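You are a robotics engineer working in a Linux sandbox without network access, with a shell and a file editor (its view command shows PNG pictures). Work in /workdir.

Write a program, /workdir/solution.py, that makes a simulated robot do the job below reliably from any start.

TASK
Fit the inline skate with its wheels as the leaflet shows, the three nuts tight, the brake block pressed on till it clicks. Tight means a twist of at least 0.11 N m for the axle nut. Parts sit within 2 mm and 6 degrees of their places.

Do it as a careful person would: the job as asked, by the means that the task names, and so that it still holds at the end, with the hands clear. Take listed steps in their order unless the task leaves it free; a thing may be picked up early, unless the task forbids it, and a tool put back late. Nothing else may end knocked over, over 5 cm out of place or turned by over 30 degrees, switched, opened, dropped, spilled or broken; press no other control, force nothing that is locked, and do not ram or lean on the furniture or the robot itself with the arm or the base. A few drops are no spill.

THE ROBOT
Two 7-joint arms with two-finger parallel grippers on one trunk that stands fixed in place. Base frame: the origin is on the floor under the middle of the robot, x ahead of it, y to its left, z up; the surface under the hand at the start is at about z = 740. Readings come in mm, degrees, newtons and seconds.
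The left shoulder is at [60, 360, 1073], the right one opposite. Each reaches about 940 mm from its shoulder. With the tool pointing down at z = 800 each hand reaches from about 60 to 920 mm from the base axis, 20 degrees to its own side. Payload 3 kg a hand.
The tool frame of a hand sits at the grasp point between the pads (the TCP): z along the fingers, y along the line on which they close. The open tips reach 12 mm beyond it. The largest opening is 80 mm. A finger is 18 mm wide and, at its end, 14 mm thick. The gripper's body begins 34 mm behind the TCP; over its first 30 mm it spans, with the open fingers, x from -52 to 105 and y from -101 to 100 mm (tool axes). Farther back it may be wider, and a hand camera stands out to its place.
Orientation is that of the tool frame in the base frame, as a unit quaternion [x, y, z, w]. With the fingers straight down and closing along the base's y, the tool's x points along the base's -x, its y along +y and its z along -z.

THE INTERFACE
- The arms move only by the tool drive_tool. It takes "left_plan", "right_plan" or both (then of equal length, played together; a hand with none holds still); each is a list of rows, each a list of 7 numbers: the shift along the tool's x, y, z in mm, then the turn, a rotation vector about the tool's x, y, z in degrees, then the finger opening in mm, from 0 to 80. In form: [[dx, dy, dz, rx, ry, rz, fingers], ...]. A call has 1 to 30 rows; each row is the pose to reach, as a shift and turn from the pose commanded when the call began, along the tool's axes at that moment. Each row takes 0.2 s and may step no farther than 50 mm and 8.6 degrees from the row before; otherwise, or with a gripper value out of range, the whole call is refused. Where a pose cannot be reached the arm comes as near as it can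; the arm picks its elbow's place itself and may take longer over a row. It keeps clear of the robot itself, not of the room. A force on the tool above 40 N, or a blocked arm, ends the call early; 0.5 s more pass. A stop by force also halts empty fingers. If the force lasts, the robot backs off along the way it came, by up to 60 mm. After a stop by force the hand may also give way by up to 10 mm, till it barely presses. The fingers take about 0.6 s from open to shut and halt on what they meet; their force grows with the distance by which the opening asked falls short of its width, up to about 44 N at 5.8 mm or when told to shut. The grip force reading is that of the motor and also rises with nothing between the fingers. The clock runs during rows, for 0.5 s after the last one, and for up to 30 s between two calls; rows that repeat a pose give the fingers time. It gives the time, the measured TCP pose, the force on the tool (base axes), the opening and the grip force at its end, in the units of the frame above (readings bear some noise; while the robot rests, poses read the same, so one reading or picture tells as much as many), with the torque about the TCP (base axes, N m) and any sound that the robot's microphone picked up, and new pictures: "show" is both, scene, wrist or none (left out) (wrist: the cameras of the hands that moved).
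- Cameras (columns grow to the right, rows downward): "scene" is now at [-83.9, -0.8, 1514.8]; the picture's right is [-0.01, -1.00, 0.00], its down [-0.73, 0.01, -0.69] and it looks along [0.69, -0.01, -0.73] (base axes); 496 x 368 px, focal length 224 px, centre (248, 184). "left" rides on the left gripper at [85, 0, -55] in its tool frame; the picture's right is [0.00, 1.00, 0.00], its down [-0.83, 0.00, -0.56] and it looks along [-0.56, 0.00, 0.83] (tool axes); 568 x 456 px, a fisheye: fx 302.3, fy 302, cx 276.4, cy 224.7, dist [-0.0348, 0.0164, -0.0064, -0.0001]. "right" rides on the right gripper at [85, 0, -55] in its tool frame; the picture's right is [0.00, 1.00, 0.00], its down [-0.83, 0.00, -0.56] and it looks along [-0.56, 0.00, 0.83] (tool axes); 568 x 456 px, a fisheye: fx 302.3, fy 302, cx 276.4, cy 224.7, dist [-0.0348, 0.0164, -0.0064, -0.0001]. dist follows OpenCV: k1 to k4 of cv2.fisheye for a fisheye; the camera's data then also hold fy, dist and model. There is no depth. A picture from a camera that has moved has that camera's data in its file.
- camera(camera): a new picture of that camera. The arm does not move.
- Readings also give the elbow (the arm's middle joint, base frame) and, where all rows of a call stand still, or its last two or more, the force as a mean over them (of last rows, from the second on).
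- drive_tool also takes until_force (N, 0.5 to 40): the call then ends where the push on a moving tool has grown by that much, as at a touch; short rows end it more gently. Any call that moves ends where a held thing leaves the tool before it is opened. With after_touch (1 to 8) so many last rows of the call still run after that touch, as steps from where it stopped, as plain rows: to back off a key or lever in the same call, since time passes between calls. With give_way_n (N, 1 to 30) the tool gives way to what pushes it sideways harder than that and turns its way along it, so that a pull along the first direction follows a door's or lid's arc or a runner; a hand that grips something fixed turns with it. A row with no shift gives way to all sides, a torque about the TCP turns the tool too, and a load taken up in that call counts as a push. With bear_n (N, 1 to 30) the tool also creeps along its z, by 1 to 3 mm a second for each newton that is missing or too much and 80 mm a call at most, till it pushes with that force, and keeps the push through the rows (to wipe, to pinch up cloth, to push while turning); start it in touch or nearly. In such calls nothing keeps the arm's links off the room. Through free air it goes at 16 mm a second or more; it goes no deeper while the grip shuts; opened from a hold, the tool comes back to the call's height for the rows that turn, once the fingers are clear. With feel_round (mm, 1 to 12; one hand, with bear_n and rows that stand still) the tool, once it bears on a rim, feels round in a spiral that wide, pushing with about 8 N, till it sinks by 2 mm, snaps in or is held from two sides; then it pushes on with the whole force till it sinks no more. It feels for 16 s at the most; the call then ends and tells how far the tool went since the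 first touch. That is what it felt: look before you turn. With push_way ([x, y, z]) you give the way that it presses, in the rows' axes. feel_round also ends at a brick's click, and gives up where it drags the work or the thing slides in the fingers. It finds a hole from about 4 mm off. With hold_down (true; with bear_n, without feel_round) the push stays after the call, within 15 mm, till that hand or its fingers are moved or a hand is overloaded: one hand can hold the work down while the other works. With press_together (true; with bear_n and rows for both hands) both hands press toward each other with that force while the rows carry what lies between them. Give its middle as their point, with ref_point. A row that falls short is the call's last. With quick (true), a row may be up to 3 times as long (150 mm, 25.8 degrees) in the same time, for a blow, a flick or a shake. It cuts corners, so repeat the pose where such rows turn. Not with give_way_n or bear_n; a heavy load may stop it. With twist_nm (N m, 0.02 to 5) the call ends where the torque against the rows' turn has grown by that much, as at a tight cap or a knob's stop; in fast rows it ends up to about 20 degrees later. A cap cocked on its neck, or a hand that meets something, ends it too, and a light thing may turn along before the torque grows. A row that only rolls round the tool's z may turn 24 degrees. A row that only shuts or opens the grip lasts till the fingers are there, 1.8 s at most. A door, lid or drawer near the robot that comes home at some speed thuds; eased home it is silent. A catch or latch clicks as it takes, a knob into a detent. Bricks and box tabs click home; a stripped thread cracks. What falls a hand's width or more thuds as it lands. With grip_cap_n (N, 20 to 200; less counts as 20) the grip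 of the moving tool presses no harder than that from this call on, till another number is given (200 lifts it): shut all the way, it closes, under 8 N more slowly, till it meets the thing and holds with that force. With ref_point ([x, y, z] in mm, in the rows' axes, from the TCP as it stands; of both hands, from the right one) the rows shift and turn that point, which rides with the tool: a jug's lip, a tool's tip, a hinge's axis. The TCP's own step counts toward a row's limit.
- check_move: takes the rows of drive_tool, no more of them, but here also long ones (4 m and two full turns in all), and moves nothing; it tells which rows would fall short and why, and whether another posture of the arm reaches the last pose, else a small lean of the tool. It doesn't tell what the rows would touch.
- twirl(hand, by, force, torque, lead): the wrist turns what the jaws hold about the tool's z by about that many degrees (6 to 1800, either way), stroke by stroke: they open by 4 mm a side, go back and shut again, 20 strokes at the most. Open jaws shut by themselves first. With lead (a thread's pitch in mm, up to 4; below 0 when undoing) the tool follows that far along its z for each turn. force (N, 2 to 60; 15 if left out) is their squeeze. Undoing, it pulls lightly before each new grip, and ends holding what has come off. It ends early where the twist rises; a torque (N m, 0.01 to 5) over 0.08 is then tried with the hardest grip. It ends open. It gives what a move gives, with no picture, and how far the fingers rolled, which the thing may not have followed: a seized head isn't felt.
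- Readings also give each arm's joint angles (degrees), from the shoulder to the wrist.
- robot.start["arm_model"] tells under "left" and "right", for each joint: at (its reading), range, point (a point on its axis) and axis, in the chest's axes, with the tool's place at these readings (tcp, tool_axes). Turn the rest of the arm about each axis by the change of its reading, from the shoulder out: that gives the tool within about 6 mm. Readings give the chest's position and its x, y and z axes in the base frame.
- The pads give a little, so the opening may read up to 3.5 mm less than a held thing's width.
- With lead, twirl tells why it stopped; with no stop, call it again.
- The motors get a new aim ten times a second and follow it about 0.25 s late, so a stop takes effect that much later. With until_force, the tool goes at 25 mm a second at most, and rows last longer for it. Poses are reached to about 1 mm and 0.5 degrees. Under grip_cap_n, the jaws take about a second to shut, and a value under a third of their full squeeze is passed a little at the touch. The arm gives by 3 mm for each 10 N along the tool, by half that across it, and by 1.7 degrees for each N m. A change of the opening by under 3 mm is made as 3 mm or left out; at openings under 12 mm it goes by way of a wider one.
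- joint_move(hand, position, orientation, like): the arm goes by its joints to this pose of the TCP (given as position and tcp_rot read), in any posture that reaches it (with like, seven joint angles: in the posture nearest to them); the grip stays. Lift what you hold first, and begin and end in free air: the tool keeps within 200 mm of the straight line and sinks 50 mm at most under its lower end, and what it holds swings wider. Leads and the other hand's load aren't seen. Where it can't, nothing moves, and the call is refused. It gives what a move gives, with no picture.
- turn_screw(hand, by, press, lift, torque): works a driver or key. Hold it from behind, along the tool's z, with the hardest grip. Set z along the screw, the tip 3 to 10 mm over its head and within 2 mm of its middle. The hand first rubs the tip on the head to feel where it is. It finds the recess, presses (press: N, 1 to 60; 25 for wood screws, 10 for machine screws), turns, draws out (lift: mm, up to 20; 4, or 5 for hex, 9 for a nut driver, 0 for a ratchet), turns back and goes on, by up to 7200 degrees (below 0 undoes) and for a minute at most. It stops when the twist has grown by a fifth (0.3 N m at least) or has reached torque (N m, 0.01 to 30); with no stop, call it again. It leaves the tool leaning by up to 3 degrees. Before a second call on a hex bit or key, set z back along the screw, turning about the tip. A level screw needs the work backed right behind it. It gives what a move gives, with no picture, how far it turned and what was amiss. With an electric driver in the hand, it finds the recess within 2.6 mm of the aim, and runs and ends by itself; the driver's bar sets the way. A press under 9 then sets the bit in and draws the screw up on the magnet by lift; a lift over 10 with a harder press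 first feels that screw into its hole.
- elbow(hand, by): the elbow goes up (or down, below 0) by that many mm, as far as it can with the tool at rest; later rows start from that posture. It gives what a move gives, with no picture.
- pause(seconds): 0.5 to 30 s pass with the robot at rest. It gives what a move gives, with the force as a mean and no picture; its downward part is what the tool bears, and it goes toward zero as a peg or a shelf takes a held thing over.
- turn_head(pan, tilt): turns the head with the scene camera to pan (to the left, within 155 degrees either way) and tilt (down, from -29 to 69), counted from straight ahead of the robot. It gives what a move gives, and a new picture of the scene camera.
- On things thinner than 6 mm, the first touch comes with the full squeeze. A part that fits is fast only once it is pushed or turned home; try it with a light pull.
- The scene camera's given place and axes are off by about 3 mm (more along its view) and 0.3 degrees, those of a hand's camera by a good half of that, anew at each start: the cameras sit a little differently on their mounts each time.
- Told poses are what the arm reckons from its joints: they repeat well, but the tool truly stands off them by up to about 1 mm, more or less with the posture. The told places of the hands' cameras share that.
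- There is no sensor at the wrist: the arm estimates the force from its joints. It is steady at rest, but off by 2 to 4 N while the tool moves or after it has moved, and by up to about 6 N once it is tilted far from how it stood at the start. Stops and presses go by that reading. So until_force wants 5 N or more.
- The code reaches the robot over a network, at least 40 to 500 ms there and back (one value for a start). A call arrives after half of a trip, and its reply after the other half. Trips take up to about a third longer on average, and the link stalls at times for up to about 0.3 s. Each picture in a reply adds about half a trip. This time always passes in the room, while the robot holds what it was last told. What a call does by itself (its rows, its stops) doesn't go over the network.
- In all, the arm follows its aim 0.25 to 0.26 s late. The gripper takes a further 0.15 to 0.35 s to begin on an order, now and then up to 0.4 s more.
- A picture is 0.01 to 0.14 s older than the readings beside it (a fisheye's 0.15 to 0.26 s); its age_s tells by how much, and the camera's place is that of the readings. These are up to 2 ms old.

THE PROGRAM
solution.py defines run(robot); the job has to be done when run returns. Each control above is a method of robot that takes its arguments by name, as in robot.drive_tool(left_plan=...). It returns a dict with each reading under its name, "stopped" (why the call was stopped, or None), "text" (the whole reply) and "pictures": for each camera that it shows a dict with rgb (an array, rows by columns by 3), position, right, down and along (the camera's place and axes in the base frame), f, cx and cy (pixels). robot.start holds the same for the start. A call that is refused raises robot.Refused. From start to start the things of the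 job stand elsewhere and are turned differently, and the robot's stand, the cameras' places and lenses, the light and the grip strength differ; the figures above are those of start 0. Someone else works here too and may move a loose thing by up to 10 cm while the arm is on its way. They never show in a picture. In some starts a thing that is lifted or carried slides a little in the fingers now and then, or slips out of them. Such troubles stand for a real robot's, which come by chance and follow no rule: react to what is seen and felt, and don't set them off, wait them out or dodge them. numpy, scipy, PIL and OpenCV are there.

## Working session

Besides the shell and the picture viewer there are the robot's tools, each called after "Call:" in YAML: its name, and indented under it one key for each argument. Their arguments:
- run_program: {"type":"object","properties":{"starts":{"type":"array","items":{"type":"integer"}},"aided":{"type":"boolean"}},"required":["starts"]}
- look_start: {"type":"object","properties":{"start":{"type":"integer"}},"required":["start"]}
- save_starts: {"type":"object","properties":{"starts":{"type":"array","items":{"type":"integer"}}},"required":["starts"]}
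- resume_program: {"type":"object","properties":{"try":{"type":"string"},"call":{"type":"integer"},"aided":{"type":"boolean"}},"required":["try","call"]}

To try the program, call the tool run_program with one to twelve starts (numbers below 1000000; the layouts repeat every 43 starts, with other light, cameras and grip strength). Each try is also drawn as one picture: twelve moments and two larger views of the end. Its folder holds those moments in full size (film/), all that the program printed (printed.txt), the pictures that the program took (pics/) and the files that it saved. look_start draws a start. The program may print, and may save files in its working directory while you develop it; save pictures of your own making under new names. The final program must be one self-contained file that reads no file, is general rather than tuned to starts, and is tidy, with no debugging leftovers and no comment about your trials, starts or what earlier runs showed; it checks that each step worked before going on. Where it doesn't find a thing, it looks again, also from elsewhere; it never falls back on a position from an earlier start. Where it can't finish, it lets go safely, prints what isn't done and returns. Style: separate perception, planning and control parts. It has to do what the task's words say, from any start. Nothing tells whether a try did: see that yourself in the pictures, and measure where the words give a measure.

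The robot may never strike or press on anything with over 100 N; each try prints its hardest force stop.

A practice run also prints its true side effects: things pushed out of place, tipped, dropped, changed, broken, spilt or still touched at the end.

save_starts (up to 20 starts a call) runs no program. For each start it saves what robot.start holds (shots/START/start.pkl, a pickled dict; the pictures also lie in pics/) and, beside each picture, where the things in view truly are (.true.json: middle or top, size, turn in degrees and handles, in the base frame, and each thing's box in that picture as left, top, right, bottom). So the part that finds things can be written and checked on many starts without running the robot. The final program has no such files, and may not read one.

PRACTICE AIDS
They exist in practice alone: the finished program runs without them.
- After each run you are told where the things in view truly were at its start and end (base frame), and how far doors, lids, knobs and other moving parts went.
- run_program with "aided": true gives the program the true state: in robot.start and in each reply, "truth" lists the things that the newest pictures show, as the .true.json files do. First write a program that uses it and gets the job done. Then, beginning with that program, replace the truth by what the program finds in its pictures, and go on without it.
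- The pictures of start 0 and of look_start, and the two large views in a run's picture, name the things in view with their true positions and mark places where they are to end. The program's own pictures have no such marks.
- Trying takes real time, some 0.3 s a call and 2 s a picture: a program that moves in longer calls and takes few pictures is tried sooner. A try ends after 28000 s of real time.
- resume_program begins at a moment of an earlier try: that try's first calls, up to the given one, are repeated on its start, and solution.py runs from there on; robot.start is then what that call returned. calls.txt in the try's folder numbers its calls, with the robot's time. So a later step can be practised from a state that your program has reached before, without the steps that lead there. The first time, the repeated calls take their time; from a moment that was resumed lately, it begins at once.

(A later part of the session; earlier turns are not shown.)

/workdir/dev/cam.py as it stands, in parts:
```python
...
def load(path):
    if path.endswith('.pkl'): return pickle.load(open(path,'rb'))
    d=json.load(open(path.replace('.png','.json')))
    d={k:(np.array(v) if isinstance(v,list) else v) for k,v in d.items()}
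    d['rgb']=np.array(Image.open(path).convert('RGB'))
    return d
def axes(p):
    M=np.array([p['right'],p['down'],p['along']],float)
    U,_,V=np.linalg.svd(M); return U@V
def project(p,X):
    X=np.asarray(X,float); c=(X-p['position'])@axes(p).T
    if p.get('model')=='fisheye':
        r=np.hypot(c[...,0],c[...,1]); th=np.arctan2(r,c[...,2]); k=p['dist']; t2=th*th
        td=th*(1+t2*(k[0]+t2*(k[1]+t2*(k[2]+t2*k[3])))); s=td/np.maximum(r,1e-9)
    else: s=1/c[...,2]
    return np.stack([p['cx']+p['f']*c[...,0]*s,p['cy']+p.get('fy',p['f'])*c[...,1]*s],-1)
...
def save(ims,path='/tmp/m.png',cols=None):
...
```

Call:
run_program:
  starts: [0]
  aided: true

```text
start 0: the program ran to its end; ended at 108 s after 100 calls; force stops 0; side effects: none; picture: runs/005_start0/film.png
truly, at the start (base frame, mm): wheel bearing middle [495.0, 225.0, 763.0], turned -90.0 degrees; wheel bearing middle [555.0, 225.0, 763.0], turned -90.0 degrees; bearing spacer middle [615.0, 225.0, 765.0], turned -90.0 degrees; skate wheel middle [726.0, -209.0, 764.0], turned 179.0 degrees; axle washer middle [675.0, 225.0, 765.0], turned -90.0 degrees; wheel bearing middle [495.0, 290.0, 763.0], turned -90.0 degrees; wheel bearing middle [555.0, 290.0, 763.0], turned -90.0 degrees; bearing spacer middle [615.0, 290.0, 765.0], turned -90.0 degrees; skate wheel middle [725.0, -290.0, 764.0], turned -90.0 degrees; axle washer middle [675.0, 290.0, 765.0], turned -90.0 degrees; wheel bearing middle [495.0, 355.0, 763.0], turned -90.0 degrees; wheel bearing middle [555.0, 355.0, 763.0], turned -90.0 degrees; bearing spacer middle [615.0, 355.0, 765.0], turned -90.0 degrees; skate wheel middle [610.0, -358.0, 764.0], turned -125.0 degrees; axle washer middle [675.0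, 355.0, 765.0], turned -90.0 degrees; frame plate middle [495.0, 10.0, 764.0], turned -90.0 degrees
truly, at the end (base frame, mm): bearing spacer middle [615.0, 225.0, 765.0], turned -90.0 degrees; skate wheel middle [726.0, -209.0, 764.0], turned 179.0 degrees; axle washer middle [675.0, 225.0, 765.0], turned -90.0 degrees; bearing spacer middle [615.0, 290.0, 765.0], turned -90.0 degrees; skate wheel middle [725.0, -290.0, 764.0], turned -90.0 degrees; axle washer middle [675.0, 290.0, 765.0], turned -90.0 degrees; bearing spacer middle [615.0, 355.0, 765.0], turned -90.0 degrees; skate wheel middle [610.0, -358.0, 764.0], turned -125.0 degrees; axle washer middle [675.0, 355.0, 765.0], turned -90.0 degrees; frame plate middle [495.0, 10.0, 764.0], turned -90.0 degrees; brake block middle [706.0, -424.0, 764.0], turned -40.0 degrees; blue football shirt middle [816.0, 550.0, 782.0], its own corners (two of the hem, then the upper outer ends) [[752.0, 557.0, 746.0], [831.0, 574.0, 745.0], [844.0, 476.0, 770.0], [761.0, 601.0, 745.0]], the middle of its top edge [909.0, 490.0, 746.0], 15% lying open; inline skate leaflet middle [937.0, -60.0, 873.0], turned -86.0 degrees; small laundry basket middle [815.0, 545.0, 782.0], turned -90.0 degrees; inline skate middle [669.0, 16.0, 799.0], turned -90.0 degrees; skate parts board middle [620.0, 10.0, 764.0], turned -90.0 degrees
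 [25.7, 31.4, -17.1, 123.4, 20.0, 27.8, -6.5]
b4 [675.2 290.1 789.8] [ 179.66   -0.   -179.89] [23.5, 38.5, -17.0, 110.2, 18.7, 34.0, -5.4]
b5 [744.9 289.8 790. ] [-179.77    0.   -179.89] [19.9, 47.9, -16.2, 92.1, 17.6, 42.6, -4.5]
r0 [554.6   9.3 879.4] [ 180.    0. -180.] [23.3, 27.0, 14.0, 112.3, -9.5, 41.8, 43.0]
r1 [494.7  10.2 830.1] [ 1.8e+02  1.1e-01 -1.8e+02] [26.4, 26.6, 13.5, 122.5, -11.4, 32.0, 48.2]
r2 [535.2  10.  809.8] [ 180.    0. -180.] [25.6, 32.9, 12.1, 115.1, -12.1, 33.1, 45.9]
r3 [ 5.553e+02 -4.000e-01  8.504e+02] [-180.     -0.34 -179.77] [23.1, 29.5, 13.2, 113.4, -10.0, 38.4, 42.4]
r4 [594.7  -0.  879.8] [ 179.89    0.23 -179.89] [22.0, 30.8, 12.9, 105.8, -9.5, 44.3, 39.9]
r5 [ 6.248e+02 -4.000e-01  8.998e+02] [-179.66   -0.23  179.66] [21.6, 32.9, 12.5, 98.5, -9.1, 49.9, 38.4]
r6 [6.798e+02 3.000e-01 9.000e+02] [ 179.66    0.23 -180.  ] [21.1, 40.8, 11.5, 84.9, -9.3, 55.0, 35.0]
r7 [5.958e+02 3.000e-01 9.202e+02] [-179.71  -30.13 -179.8 ] [17.3, 44.7, 17.4, 74.8, 3.7, 87.6, 31.8]
r8 [525.   10.1 899.6] [179.58 -30.13 179.77] [17.6, 35.7, 19.2, 93.8, 6.1, 77.0, 32.8]
r9 [554.4  10.1 910.6] [ 120.1     0.36 -179.93] [13.9, 25.1, 24.3, 111.9, -14.4, 45.6, -13.6]
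r10 [595.3  29.8 909.8] [ 90.4   -0.24 179.92] [11.7, 33.5, 27.8, 99.9, -19.1, 51.6, -41.9]
r11 [ 595.8 -120.1  899.9] [ 89.84   0.   180.  ] [-2.7, 22.3, 27.5, 118.8, -15.2, 42.2, -55.8]
r12 [555.   10.  910.3] [ 179.77    0.   -180.  ] [22.5, 24.0, 15.1, 111.8, -8.5, 45.3, 42.2]
r13 [554.9  10.2 909.8] [-1.2010e+02 -4.0000e-02 -1.7984e+02] [31.7, 23.3, 5.4, 112.0, -2.7, 44.7, 98.4]
r14 [595.  -10.4 909.6] [-8.9920e+01 -8.0000e-02  1.7976e+02] [44.4, 27.1, -12.2, 106.5, 7.3, 47.4, 118.6]
r15 [595.1 160.3 900.9] [-8.992e+01  1.600e-01  1.800e+02] [69.8, 53.4, -38.4, 73.0, 33.4, 64.5, 118.9]
r16 [555.2 134.8 899.7] [-179.77    0.23 -179.77] [64.9, 39.9, -24.5, 90.0, 19.2, 54.0, 34.4]
r17 [554.7 134.8 850.3] [179.66  -0.23 179.77] [64.5, 44.8, -23.8, 89.5, 21.7, 50.6, 32.6]
w0 [ 610.7 -357.9  810.3] [-179.89   -0.    179.89] [34.8, 31.4, -32.5, 125.0, 31.9, 31.8, -21.5]
w1 [ 685.1 -358.2  809.7] [-179.89   -0.    179.89] [30.6, 40.8, -31.6, 108.4, 32.1, 39.9, -20.0]
w2 [ 615.  -284.7  800.3] [ 179.66    0.   -180.  ] [40.0, 33.5, -30.4, 122.8, 32.2, 31.6, -14.6]
w3 [ 709.6 -430.7  809.7] [-1.7989e+02 -1.1000e-01 -1.7989e+02] [21.9, 44.5, -30.9, 101.3, 31.8, 43.3, -25.4]
w4 [ 784.  -429.6  810.1] [-1.7989e+02 -1.1000e-01 -1.7989e+02] [16.0, 55.5, -28.8, 79.3, 30.0, 52.9, -20.5]
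```

```bash
cd /workdir/dev; python3 -c "
from cam import *
d='../runs/005_start0/'
save([load(d+f'l{i}.pkl')['rgb'][::-1,::-1] for i in [2,3,4,5,6,7,9,10,11,15,16,17]],cols=3)
save([load(d+f'{n}.pkl')['rgb'][::-1,::-1] for n in 'b1 b2 b3 b4 b5 w0 w1 w2 w3'.split()],'/tmp/m2.png',cols=3)
"
```

```text
(no output)
```

View /tmp/m.png

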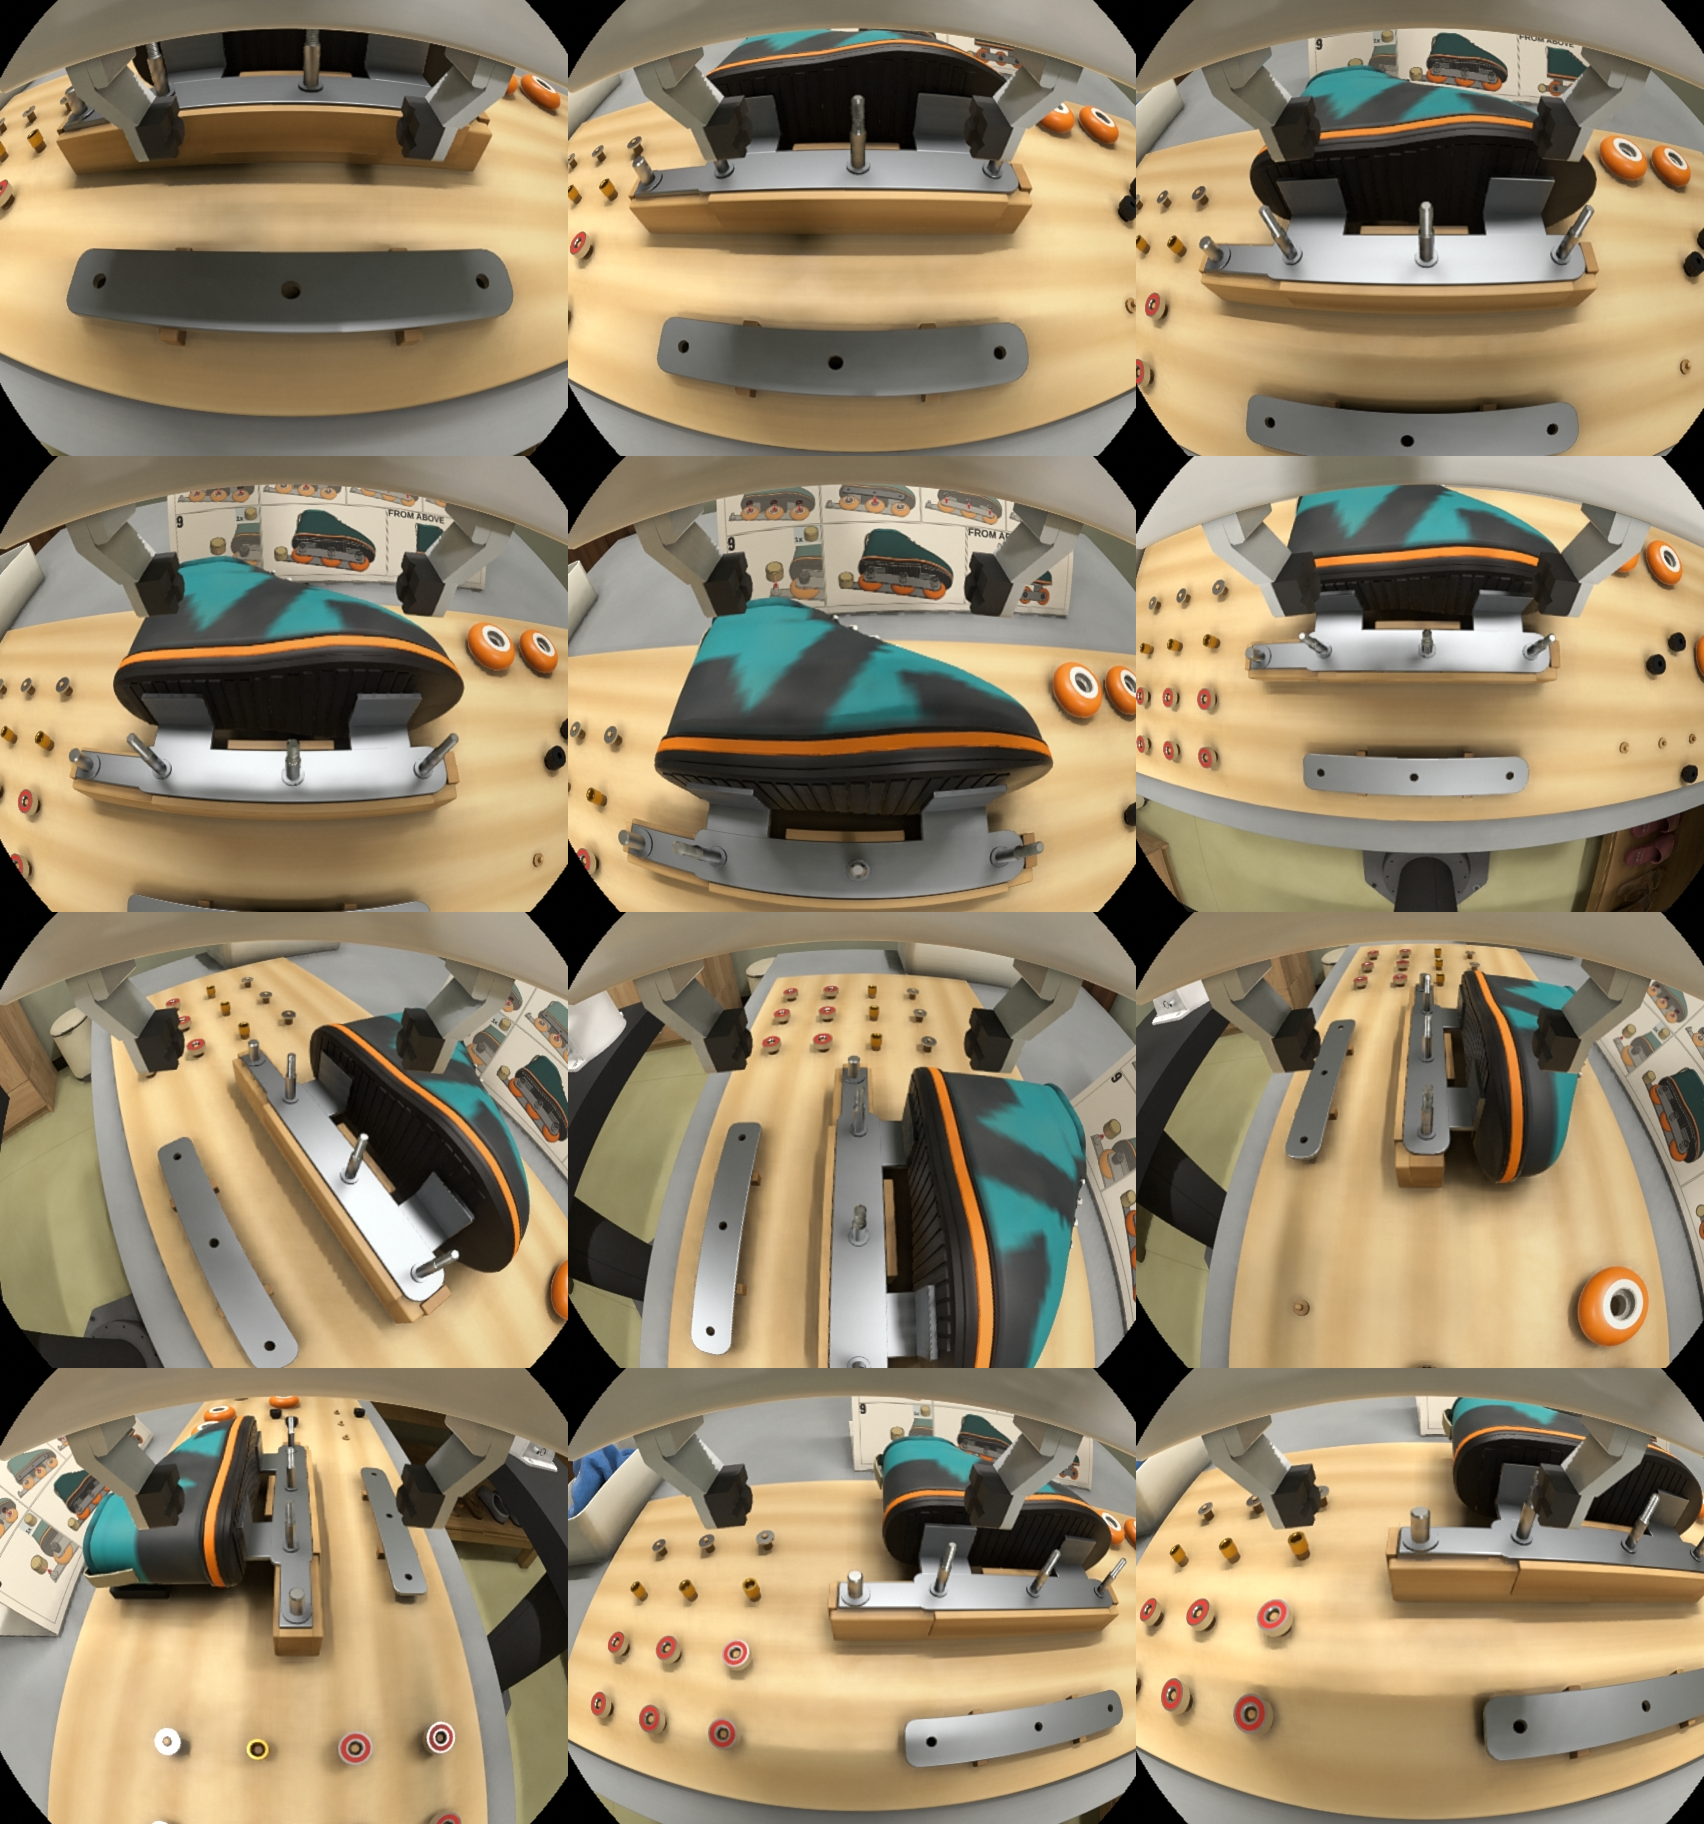

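View /tmp/m2.png

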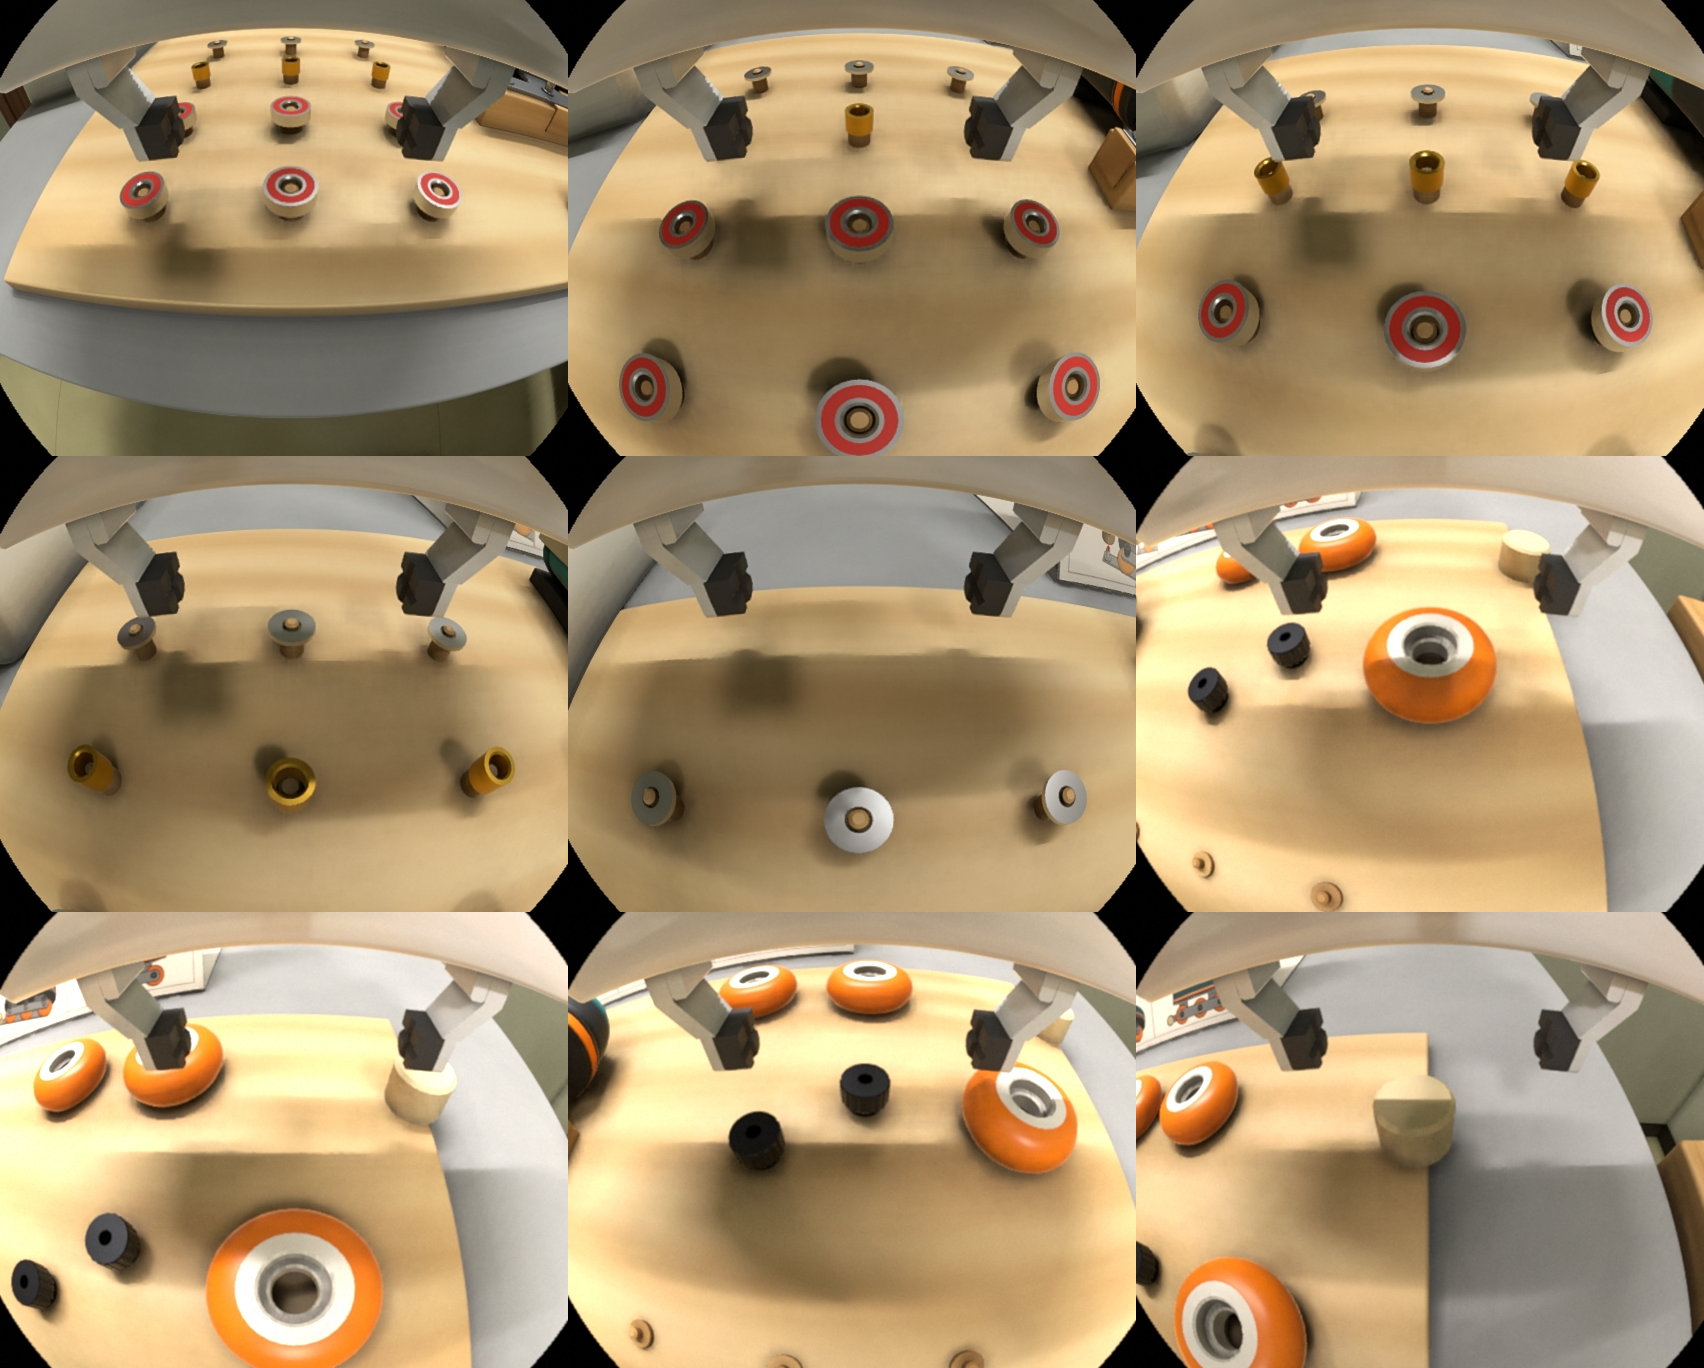

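```bash
cd /workdir/dev; python3 -c "
from cam import *
from scipy.spatial.transform import Rotation as Rot
np.set_printoptions(suppress=True,precision=4,linewidth=200)
for s in [0,1,2,3,4,43,44,45]:
    st=pickle.load(open(f'../shots/{s}/start.pkl','rb'))
    for side in ('left','right'):
        m=st['arm_model'][side]; p=st['pictures'][side]
        T=np.array(m['tool_axes']) # rows
        C=np.array(st['chest axes'])
        T=T@C
        print(s,side,T@(p['position']-np.array(st[side+'_position'])), T@p['along'], T@p['right'],p['f'],p['fy'],p['cx'],p['cy'],p['dist'])
"
cat ../runs/005_start0/printed.txt | head -20
```

```text
0 left [ 85.3496   1.0932 -54.5227] [-0.5614 -0.002   0.8274] [-0.0009  1.      0.0018] 302.3 302.0 276.4 224.7 [-0.0348  0.0164 -0.0064 -0.0001]
0 right [ 84.862   -0.2552 -54.4595] [-0.5616 -0.0017  0.8275] [-0.0011  1.      0.0013] 302.3 302.0 276.4 224.7 [-0.0348  0.0164 -0.0064 -0.0001]
1 left [ 86.5764  -0.0729 -54.4789] [-0.563   0.0008  0.8264] [ 0.      1.     -0.0009] 302.3 302.0 276.4 224.7 [-0.0348  0.0164 -0.0064 -0.0001]
1 right [ 85.2326   0.2082 -54.3495] [-0.563   0.001   0.8265] [ 0.0001  1.     -0.0012] 302.3 302.0 276.4 224.7 [-0.0348  0.0164 -0.0064 -0.0001]
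2 left [ 85.8371   1.2167 -54.6505] [-0.5622 -0.0005  0.8269] [-0.0001  1.      0.0005] 302.3 302.0 276.4 224.7 [-0.0348  0.0164 -0.0064 -0.0001]
2 right [ 84.9783  -0.166  -54.434 ] [-0.5622 -0.0005  0.827 ] [-0.0001  1.      0.0006] 302.3 302.0 276.4 224.7 [-0.0348  0.0164 -0.0064 -0.0001]
3 left [ 85.3041   1.6791 -54.3911] [-0.5622  0.0019  0.827 ] [ 0.0018  1.     -0.001 ] 302.3 302.0 276.4 224.7 [-0.0348  0.0164 -0.0064 -0.0001]
3 right [ 84.8157  -0.1115 -54.5218] [-0.5617  0.0016  0.8272] [ 0.0016  1.     -0.0007] 302.3 302.0 276.4 224.7 [-0.0348  0.0164 -0.0064 -0.0001]
4 left [ 84.7275  -1.0103 -54.4572] [-0.5616  0.      0.8274] [0.0021 1.     0.0015] 302.3 302.0 276.4 224.7 [-0.0348  0.0164 -0.0064 -0.0001]
4 right [ 85.4055  -0.0458 -54.3915] [-0.5616 -0.      0.8274] [0.0021 1.     0.0015] 302.3 302.0 276.4 224.7 [-0.0348  0.0164 -0.0064 -0.0001]
43 left [ 83.1786  -0.7664 -54.5829] [-0.5634 -0.0014  0.8262] [-0.      1.      0.0018] 302.3 302.0 276.4 224.7 [-0.0348  0.0164 -0.0064 -0.0001]
43 right [ 85.3439  -0.3131 -54.1315] [-0.5634 -0.0017  0.8263] [-0.0003  1.      0.0018] 302.3 302.0 276.4 224.7 [-0.0348  0.0164 -0.0064 -0.0001]
44 left [ 83.7408  -0.9642 -54.7344] [-0.5617  0.0008  0.8275] [ 0.0011  1.     -0.0002] 302.3 302.0 276.4 224.7 [-0.0348  0.0164 -0.0064 -0.0001]
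44 right [ 85.3183   0.0791 -54.828 ] [-0.5616  0.0006  0.8275] [0.0012 1.     0.0001] 302.3 302.0 276.4 224.7 [-0.0348  0.0164 -0.0064 -0.0001]
45 left [ 85.3954  -1.0371 -54.7084] [-0.5618  0.0002  0.8273] [0.0005 1.     0.0002] 302.3 302.0 276.4 224.7 [-0.0348  0.0164 -0.0064 -0.0001]
45 right [ 85.1163   0.1626 -54.4745] [-0.5615  0.0004  0.8274] [ 0.0004  1.     -0.0002] 302.3 302.0 276.4 224.7 [-0.0348  0.0164 -0.0064 -0.0001]
l0 [554.7   9.2 879.8] [ 180.    0. -180.] [19.7, 25.7, 16.2, 114.7, -10.6, 41.1, 42.3]
l1 [494.6  10.4 829.8] [ 180.    0. -180.] [22.6, 25.3, 15.5, 125.2, -12.8, 31.0, 47.7]
l2 [535.   10.2 810. ] [ 1.8e+02 -1.1e-01 -1.8e+02] [22.1, 31.7, 13.9, 117.7, -13.7, 32.1, 45.6]
l3 [ 5.549e+02 -5.000e-01  8.498e+02] [ 1.8e+02 -1.1e-01 -1.8e+02] [21.5, 29.8, 15.0, 113.3, -11.9, 38.5, 43.9]
l4 [ 5.949e+02 -3.000e-01  8.801e+02] [-179.89    0.46  180.  ] [20.4, 31.0, 14.8, 105.8, -11.2, 44.3, 41.0]
l5 [6.252e+02 9.000e-01 9.001e+02] [-1.7989e+02 -1.1000e-01 -1.8000e+02] [19.6, 33.0, 14.6, 98.7, -10.4, 49.7, 38.6]
l6 [ 6.805e+02 -3.000e-01  9.001e+02] [-1.7989e+02 -1.1000e-01 -1.8000e+02] [19.7, 41.3, 13.4, 84.4, -10.7, 55.6, 35.8]
l7 [ 5.947e+02 -2.000e-01  9.197e+02] [179.62 -30.02 179.9 ] [16.1, 44.6, 19.1, 75.4, 2.6, 87.2, 32.6]
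l8 [524.5  10.1 900.2] [-179.87  -29.91 -179.97] [14.5, 33.9, 20.7, 97.1, 5.2, 76.0, 32.1]
l9 [555.4  10.2 909.6] [ 1.1974e+02 -4.0000e-02  1.7984e+02] [29.2, 21.7, 6.3, 114.6, -3.2, 43.8, 97.5]
l10 [595.1  29.6 910.6] [ 9.0160e+01 -8.0000e-02 -1.7976e+02] [38.9, 25.1, -7.7, 109.0, 4.2, 46.4, 118.9]
l11 [ 595.2 -120.1  900.4] [  90.16    0.   -179.84] [65.1, 45.3, -30.5, 83.1, 25.0, 58.5, 118.7]
l12 [553.8   9.6 909.2] [179.77   0.23 179.66] [52.6, 22.4, -18.0, 115.0, 10.1, 43.7, 28.8]
l13 [556.   10.  909.4] [-1.2000e+02  2.0000e-02 -1.7974e+02] [44.9, 22.1, -10.1, 114.3, 5.2, 44.3, -28.2]
l14 [594.4  -9.2 909.9] [-89.92  -0.24 179.6 ] [38.3, 28.1, -4.1, 104.0, 3.3, 48.0, -57.7]
l15 [595.1 159.6 900.5] [-9.0000e+01 -1.6000e-01 -1.7984e+02] [27.4, 17.8, -6.9, 122.4, 3.2, 40.2, -71.7]
l16 [555.1 135.2 900.6] [ 179.88    0.34 -179.77] [43.9, 14.5, -19.3, 128.6, 7.3, 37.7, 19.5]
l17 [555.1 134.9 850.1] [179.88  -0.23 179.54] [43.7, 21.1, -18.5, 128.4, 13.2, 32.2, 15.2]
b0 [555.1 290.2 850.7] [-1.7989e+02 -1.1000e-01 -1.7989e+02] [31.9, 15.9, -22.5, 137.2, 12.3, 28.7, -0.8]
b1 [495.1 289.9 799.4] [-179.89    0.34 -179.89] [30.4, 17.4, -17.7, 147.4, 18.0, 16.4, -4.0]
```

```bash
cd /workdir/dev; python3 -c "
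from cam import *
from scipy.spatial.transform import Rotation as Rot
np.set_printoptions(suppress=True,precision=4,linewidth=200)
d='../runs/005_start0/'
for s in 'lr':
  for i in range(18):
    p=load(d+f'{s}{i}.pkl'); T=Rot.from_quat(p['quat']).as_matrix().T
    A=axes(p)
    print(s,i,T@(p['position']-p['tcp']), T@p['along'], T@p['right'], A@(p['tcp']-p['position']),p['age_s'])
"

```

```text
l 0 [ 85.    1.4 -54.5] [-0.5608 -0.0016  0.8279] [-0.0015  1.      0.001 ] [-1.2188 39.8106 92.7946] 0.168
l 1 [ 85.1   1.2 -54.8] [-0.5609 -0.0016  0.8279] [-0.0014  1.      0.001 ] [-1.0286 39.7132 93.1037] 0.162
l 2 [ 85.5086   1.4    -54.2291] [-0.5626 -0.0017  0.8268] [-0.0016  1.      0.001 ] [-1.2094 40.1902 92.9396] 0.16
l 3 [ 85.3088   1.2    -54.3295] [-0.5623 -0.0017  0.827 ] [-0.0017  1.      0.0009] [-1.0081 40.0019 92.8954] 0.177
l 4 [ 85.2695   1.229  -54.4839] [-0.5611 -0.0016  0.8277] [-0.0008  1.      0.0013] [-1.0876 40.0091 92.9461] 0.184
l 5 [ 85.6125   1.3289 -54.7289] [-0.5621 -0.0011  0.8271] [-0.0004  1.      0.001 ] [-1.2372 40.044  93.3887] 0.181
l 6 [ 85.5113   1.3291 -54.1291] [-0.5623 -0.0014  0.827 ] [-0.0011  1.      0.001 ] [-1.1841 40.2814 92.8434] 0.155
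l 7 [ 85.265    1.7095 -54.4449] [-0.5623 -0.002   0.8271] [-0.0013  1.      0.0015] [-1.5156 39.9035 92.9661] 0.171
l 8 [ 84.6743   1.0645 -54.546 ] [-0.5611 -0.001   0.8278] [-0.001   1.      0.0006] [-0.949  39.4902 92.6594] 0.155
l 9 [ 84.1325   0.807  -54.2708] [-0.5615 -0.0017  0.8275] [-0.0033  1.     -0.0003] [-0.5429 39.1497 92.1481] 0.169
l 10 [ 83.8712   0.4392 -54.4556] [-0.5623 -0.0011  0.8269] [-0.0026  1.     -0.0004] [-0.246  38.7344 92.1931] 0.166
l 11 [ 83.6469  -0.0368 -54.3368] [-0.5606  0.0013  0.8281] [ 0.0001  1.     -0.0015] [-0.0535 38.809  91.8866] 0.178
l 12 [ 85.1781   1.2155 -54.4484] [-0.5611 -0.0023  0.8279] [-0.0014  1.      0.0017] [-1.0025 39.9591 92.8637] 0.162
l 13 [ 86.4685   0.5161 -54.2766] [-0.5627 -0.0024  0.8267] [-0.0004  0.9999  0.0026] [-0.3398 40.9367 93.5258] 0.167
l 14 [ 86.6172   0.0474 -54.5144] [-0.564  -0.0026  0.8258] [-0.0013  1.      0.0023] [ 0.1859 40.7837 93.8671] 0.153
l 15 [ 86.455    0.245  -54.6566] [-0.5644 -0.0023  0.8255] [-0.0014  1.      0.0017] [-0.0284 40.5181 93.9156] 0.159
l 16 [ 85.4723   1.2883 -54.5094] [-0.5611 -0.0027  0.8277] [-0.0016  1.      0.0024] [-1.0274 40.1573 93.0848] 0.153
l 17 [ 85.3152   1.1349 -54.2693] [-0.5627 -0.0009  0.8267] [-0.002   1.     -0.0002] [-0.9779 39.9973 92.8676] 0.17
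r 0 [ 85.1  -0.2 -54.3] [-0.5619 -0.0015  0.8272] [-0.0004  1.      0.0015] [ 0.3173 39.8839 92.7347] 0.232
r 1 [ 84.6912  -0.3    -54.4695] [-0.5605 -0.0012  0.8282] [-0.0006  1.      0.001 ] [ 0.4062 39.6074 92.5781] 0.229
r 2 [ 85.4  -0.5 -54.6] [-0.562  -0.001   0.8271] [-0.0001  1.      0.0011] [ 0.5689 39.9507 93.1568] 0.226
r 3 [ 84.9267   0.0178 -54.1918] [-0.5623 -0.0026  0.8269] [-0.0004  1.      0.0028] [ 0.1716 39.7593 92.566 ] 0.22
r 4 [ 84.6832  -0.2217 -54.5399] [-0.5612 -0.0021  0.8277] [-0.0014  1.      0.0016] [ 0.4253 39.4818 92.6656] 0.214
r 5 [ 85.1206  -0.1384 -54.5616] [-0.5623 -0.0018  0.827 ] [0.0003 1.     0.0023] [ 0.2413 39.7051 92.9836] 0.208
r 6 [ 84.985   -0.0894 -54.4404] [-0.5617 -0.0023  0.8275] [-0.0024  1.      0.0011] [ 0.3558 39.736  92.7746] 0.228
r 7 [ 84.7232  -0.0211 -54.5425] [-0.5626 -0.001   0.8268] [-0.0006  1.      0.0008] [ 0.1149 39.3601 92.756 ] 0.211
r 8 [ 84.7106  -0.1429 -54.3185] [-0.5619 -0.001   0.8272] [-0.0023  1.     -0.0004] [ 0.318  39.5541 92.5299] 0.218
r 9 [ 85.2064  -0.4248 -54.7572] [-0.5604 -0.0008  0.8282] [-0.0021  1.     -0.0004] [ 0.5791 39.8722 93.1049] 0.223
r 10 [ 85.4758  -0.3725 -54.48  ] [-0.5605  0.0004  0.8283] [-0.0014  1.     -0.0014] [ 0.4154 40.262  93.0221] 0.206
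r 11 [ 85.3005  -0.0587 -54.4   ] [-0.5608 -0.0001  0.8279] [-0.001   1.     -0.0006] [ 0.1132 40.1143 92.8783] 0.225
r 12 [ 84.9017  -0.2604 -54.2   ] [-0.561  -0.0018  0.8278] [-0.002   1.      0.0008] [ 0.4764 39.8731 92.4982] 0.215
r 13 [ 84.8421  -0.1081 -54.2684] [-0.5624 -0.0007  0.8269] [-0.0007  1.0001  0.0003] [ 0.1896 39.6284 92.5894] 0.217
r 14 [ 84.8705   0.1033 -54.3606] [-0.5634 -0.0015  0.8262] [-0.0015  1.      0.0009] [ 0.0695 39.4925 92.7278] 0.203
r 15 [ 84.6999  -0.0662 -54.3002] [-0.5639 -0.0006  0.8259] [-0.0016  1.     -0.0004] [ 0.1831 39.3315 92.6045] 0.23
r 16 [ 84.7819  -0.1217 -54.6398] [-0.5617 -0.0019  0.8273] [-0.001   1.      0.0015] [ 0.2922 39.4567 92.8255] 0.223
r 17 [ 85.1194  -0.0085 -54.4593] [-0.562  -0.0019  0.8272] [-0.0024  1.      0.0007] [ 0.2528 39.7999 92.8819] 0.207
```

```bash
cd /workdir/dev; cat > fit0.py <<'EOF'
from cam import *
from scipy.spatial.transform import Rotation as Rot
from scipy.optimize import least_squares
from scipy import ndimage as ndi
np.set_printoptions(suppress=True,precision=3,linewidth=200)
def chan(p,kind):
    f=p['rgb'].astype(np.float32)
    if kind=='red': return (f[...,0]-f[...,1])/(f[...,0]+30)*255
    if kind=='gray': return f.mean(2)
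def ringfit(p,c,rings,kind,search=3.5):
    """rings: (radius, sign of the outward derivative)"""
    I=chan(p,kind); c=np.array(c,float)
    a=np.linspace(0,2*np.pi,48,endpoint=False); u=np.stack([np.cos(a),np.sin(a),0*a],1)
    def samp(X):
        uv=project(p,X); return ndi.map_coordinates(I,[uv[...,1],uv[...,0]],order=1,mode='nearest')
    g=np.arange(-search,search+.01,0.25); D=np.stack(np.meshgrid(g,g,[0]),-1).reshape(-1,3)
    sc=sum(s*(samp(c+D[:,None]+u*(r+.5))-samp(c+D[:,None]+u*(r-.5))).mean(1) for r,s in rings)
    c=c+D[np.argmax(sc)]; best=sc.max()
    t=np.arange(-1.5,1.51,0.05); rad=[r for r,s in rings]
    for it in range(2):
        A=[];b=[]
        for k,(r,s) in enumerate(rings):
            pr=samp(c+u[:,None]*(rad[k]+t)[None,:,None]); d=s*ndi.gaussian_filter1d(pr,6,axis=1,order=1,mode='nearest')
            j=d.argmax(1); ok=(j>0)&(j<len(t)-1)
            for i in np.where(ok)[0]:
                y0,y1,y2=d[i,j[i]-1:j[i]+2]; o=t[j[i]]+0.05*0.5*(y0-y2)/(y0-2*y1+y2-1e-9)
                A.append([u[i,0],u[i,1]]+[float(k==m) for m in range(len(rings))]); b.append(o)
        A=np.array(A);b=np.array(b)
        if len(b)<20: return None
        w=np.ones(len(b))
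        for _ in range(6):
            x=np.linalg.lstsq(A*w[:,None],b*w,rcond=None)[0]; e=b-A@x; w=1/np.sqrt(1+(e/0.12)**2)
        c[:2]+=x[:2]; rad=list(np.array(rad)+x[2:])
    return c,np.array(rad),np.median(abs(e)),best
NOM=np.array([[0,1,0],[-0.8272,0,-0.5619],[-0.5619,0,0.8272]]); NOMP=np.array([85,0,-54.45])
def retold(p,x=np.zeros(6)):
    T=Rot.from_quat(p['quat']).as_matrix()
    A=(T@Rot.from_rotvec(x[3:6],degrees=True).as_matrix()@NOM.T).T
    return dict(p,position=p['tcp']+T@(NOMP+x[:3]),right=A[0],down=A[1],along=A[2])
def visible(p,X):
    uv=project(p,X); return 20<uv[0]<548 and 12<uv[1]<290 and np.hypot(uv[0]-276,uv[1]-225)<290
if __name__=='__main__':
  d='../runs/005_start0/'
  F={f'h{k}':([495,10+80*k,766],[(3.4,1)],'gray') for k in (-1,0,1)}
  F.update({f'b{i}{j}':([495+60*i,225+65*j,767],[(6.3,1),(9.5,-1)],'red') for i in (0,1) for j in (0,1,2)})
  for side,names in (('l',[f'l{i}' for i in range(18)]+[f'b{i}' for i in range(6)]),('r',[f'r{i}' for i in range(18)])):
    obs=[];P={}
    for n in names:
        p=P[n]=load(d+n+'.pkl'); q=retold(p)
        for f,(c,r,k) in F.items():
            if not visible(q,c) or np.linalg.norm(q['position']-c)>230: continue
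            o=ringfit(q,c,r,k)
            if o is None or o[2]>0.15 or o[3]<10: continue
            print(n,f,o[0]-c,o[1],round(o[2],3),round(o[3]))
            obs.append((n,f,project(q,o[0])))
    pickle.dump(obs,open(f'/tmp/obs{side}.pkl','wb'))
EOF
python3 fit0.py
```

```text
l0 h-1 [-3.382  0.59   0.   ] [3.409] 0.048 77
l0 h0 [-3.415  0.116  0.   ] [3.342] 0.033 61
l0 h1 [-3.244 -0.345  0.   ] [3.425] 0.048 70
l1 h-1 [-3.95   1.014  0.   ] [3.376] 0.046 91
l1 h0 [-3.858  0.255  0.   ] [3.397] 0.045 138
l1 h1 [-3.695 -0.488  0.   ] [3.4] 0.058 102
l2 h-1 [-3.42   0.813  0.   ] [3.49] 0.033 55
l2 h0 [-3.331  0.307  0.   ] [3.528] 0.041 32
l2 h1 [-3.244 -0.262  0.   ] [3.502] 0.035 42
l3 h-1 [-3.467  0.531  0.   ] [3.47] 0.037 72
l3 h0 [-3.547  0.065  0.   ] [3.321] 0.057 59
l3 h1 [-3.288 -0.221  0.   ] [3.491] 0.038 71
l4 h-1 [-2.987  0.657  0.   ] [3.439] 0.047 85
l4 h0 [-2.773  0.209  0.   ] [3.389] 0.029 86
l4 h1 [-2.782 -0.128  0.   ] [3.429] 0.055 64
l8 h0 [-3.193 -0.142  0.   ] [3.322] 0.096 59
l9 h-1 [-1.825 -2.376  0.   ] [3.387] 0.043 107
l9 h0 [-1.813 -3.021  0.   ] [3.323] 0.1 63
l10 h-1 [-0.402 -2.816  0.   ] [3.432] 0.065 128
l12 h-1 [-3.217  0.572  0.   ] [3.356] 0.054 103
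l12 h0 [-3.272  0.186  0.   ] [3.375] 0.038 111
l12 h1 [-3.07  -0.113  0.   ] [3.355] 0.054 93
l13 h0 [-1.247  3.074  0.   ] [3.324] 0.09 79
l13 h1 [-0.865  2.565  0.   ] [3.441] 0.051 95
l14 h1 [0.567 2.753 0.   ] [3.438] 0.083 86
l15 b00 [0.335 3.018 0.   ] [6.399 9.093] 0.071 117
l15 b10 [0.065 2.956 0.   ] [6.178 9.324] 0.047 135
l16 h0 [-3.254  1.114  0.   ] [3.347] 0.06 80
l16 h1 [-3.24   0.648  0.   ] [3.345] 0.055 101
l16 b00 [-3.071  0.013  0.   ] [6.017 9.431] 0.049 117
l16 b10 [-3.386 -0.17   0.   ] [6.225 9.275] 0.055 111
l17 h0 [-3.171  0.598  0.   ] [3.457] 0.056 73
l17 h1 [-3.162  0.306  0.   ] [3.473] 0.055 72
l17 b00 [-3.113 -0.245  0.   ] [5.968 9.5  ] 0.027 138
l17 b01 [-3.083 -0.538  0.   ] [5.701 9.678] 0.129 96
l17 b10 [-3.532 -0.378  0.   ] [5.967 9.452] 0.069 119
l17 b11 [-3.558 -0.82   0.   ] [ 5.382 10.035] 0.104 76
b0 b00 [-3.426  0.668  0.   ] [6.217 9.293] 0.038 159
b0 b01 [-3.356  0.357  0.   ] [6.067 9.464] 0.028 175
b0 b02 [-3.247  0.025  0.   ] [6.016 9.474] 0.037 155
b0 b10 [-3.854  0.58   0.   ] [6.33  9.143] 0.073 114
b0 b11 [-3.806  0.19   0.   ] [6.368 9.124] 0.079 132
b0 b12 [-3.666 -0.181  0.   ] [6.098 9.381] 0.072 128
b1 b00 [-3.906  0.781  0.   ] [6.137 9.281] 0.061 136
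b1 b01 [-3.837  0.147  0.   ] [6.108 9.317] 0.042 161
b1 b02 [-3.782 -0.493  0.   ] [5.813 9.51 ] 0.066 124
b2 b00 [-3.066  1.126  0.   ] [5.956 9.451] 0.013 193
b2 b01 [-2.903  0.337  0.   ] [6.001 9.453] 0.019 223
b2 b02 [-2.751 -0.245  0.   ] [5.998 9.484] 0.017 204
b2 b10 [-3.918  0.983  0.   ] [5.992 9.382] 0.031 154
b2 b11 [-3.679  0.103  0.   ] [5.909 9.492] 0.026 190
b2 b12 [-3.425 -0.553  0.   ] [5.868 9.539] 0.042 150
b3 b10 [-3.497  0.796  0.   ] [6.068 9.394] 0.028 195
b3 b11 [-3.268  0.162  0.   ] [5.994 9.468] 0.022 233
b3 b12 [-3.071 -0.409  0.   ] [5.973 9.494] 0.018 191
r0 h-1 [-0.185  0.02   0.   ] [3.215] 0.045 83
r0 h0 [-0.266 -1.06   0.   ] [3.137] 0.056 57
r0 h1 [-0.018 -2.064  0.   ] [3.224] 0.04 75
r1 h-1 [-1.584  0.512  0.   ] [3.208] 0.033 106
r1 h0 [-1.572 -1.13   0.   ] [3.15] 0.036 138
r1 h1 [-1.327 -2.506  0.   ] [3.205] 0.065 104
r2 h-1 [-0.888  0.941  0.   ] [3.316] 0.03 61
r2 h0 [-0.735 -0.989  0.   ] [3.443] 0.039 32
r2 h1 [-0.57  -2.748  0.   ] [3.377] 0.036 49
r3 h-1 [-0.313 -0.058  0.   ] [3.26] 0.033 72
r3 h0 [-0.425 -1.489  0.   ] [3.169] 0.031 57
r3 h1 [-0.142 -2.433  0.   ] [3.28] 0.03 70
r4 h-1 [ 0.429 -0.372  0.   ] [3.22] 0.04 93
r4 h0 [ 0.395 -1.563  0.   ] [3.205] 0.038 93
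r4 h1 [ 0.299 -2.408  0.   ] [3.257] 0.038 68
r8 h0 [-1.656 -1.529  0.   ] [2.959] 0.062 57
r9 h-1 [ 1.344 -0.18   0.   ] [3.142] 0.028 103
r9 h0 [ 1.435 -1.401  0.   ] [3.101] 0.068 64
r10 h-1 [2.462 0.572 0.   ] [3.07] 0.055 108
r12 h-1 [-0.022 -0.369  0.   ] [3.071] 0.045 87
r12 h0 [-0.207 -1.276  0.   ] [3.129] 0.058 93
r12 h1 [-0.295 -2.052  0.   ] [3.156] 0.079 84
r13 h0 [-0.944  0.201  0.   ] [3.105] 0.032 90
r13 h1 [-0.833 -0.726  0.   ] [3.245] 0.04 109
r14 h1 [ 0.127 -0.212  0.   ] [3.202] 0.046 88
r15 b00 [-0.289  0.761  0.   ] [6.354 8.965] 0.054 110
r15 b10 [-1.052  0.716  0.   ] [6.182 9.157] 0.039 116
r16 h0 [-0.504  0.827  0.   ] [3.088] 0.066 72
r16 h1 [-0.451 -0.392  0.   ] [3.103] 0.043 93
r16 b00 [-0.397 -2.121  0.   ] [6.037 9.333] 0.073 103
r16 b10 [-1.129 -2.205  0.   ] [6.32  9.197] 0.07 105
r17 h0 [-0.468  0.969  0.   ] [3.229] 0.061 75
r17 h1 [-0.524 -0.346  0.   ] [3.307] 0.048 62
r17 b00 [-0.768 -2.277  0.   ] [5.885 9.402] 0.058 122
r17 b01 [-0.86  -2.904  0.   ] [5.539 9.887] 0.143 84
r17 b10 [-1.65  -2.227  0.   ] [6.087 9.316] 0.102 98
r17 b11 [-1.687 -2.858  0.   ] [ 5.135 10.176] 0.115 69
```

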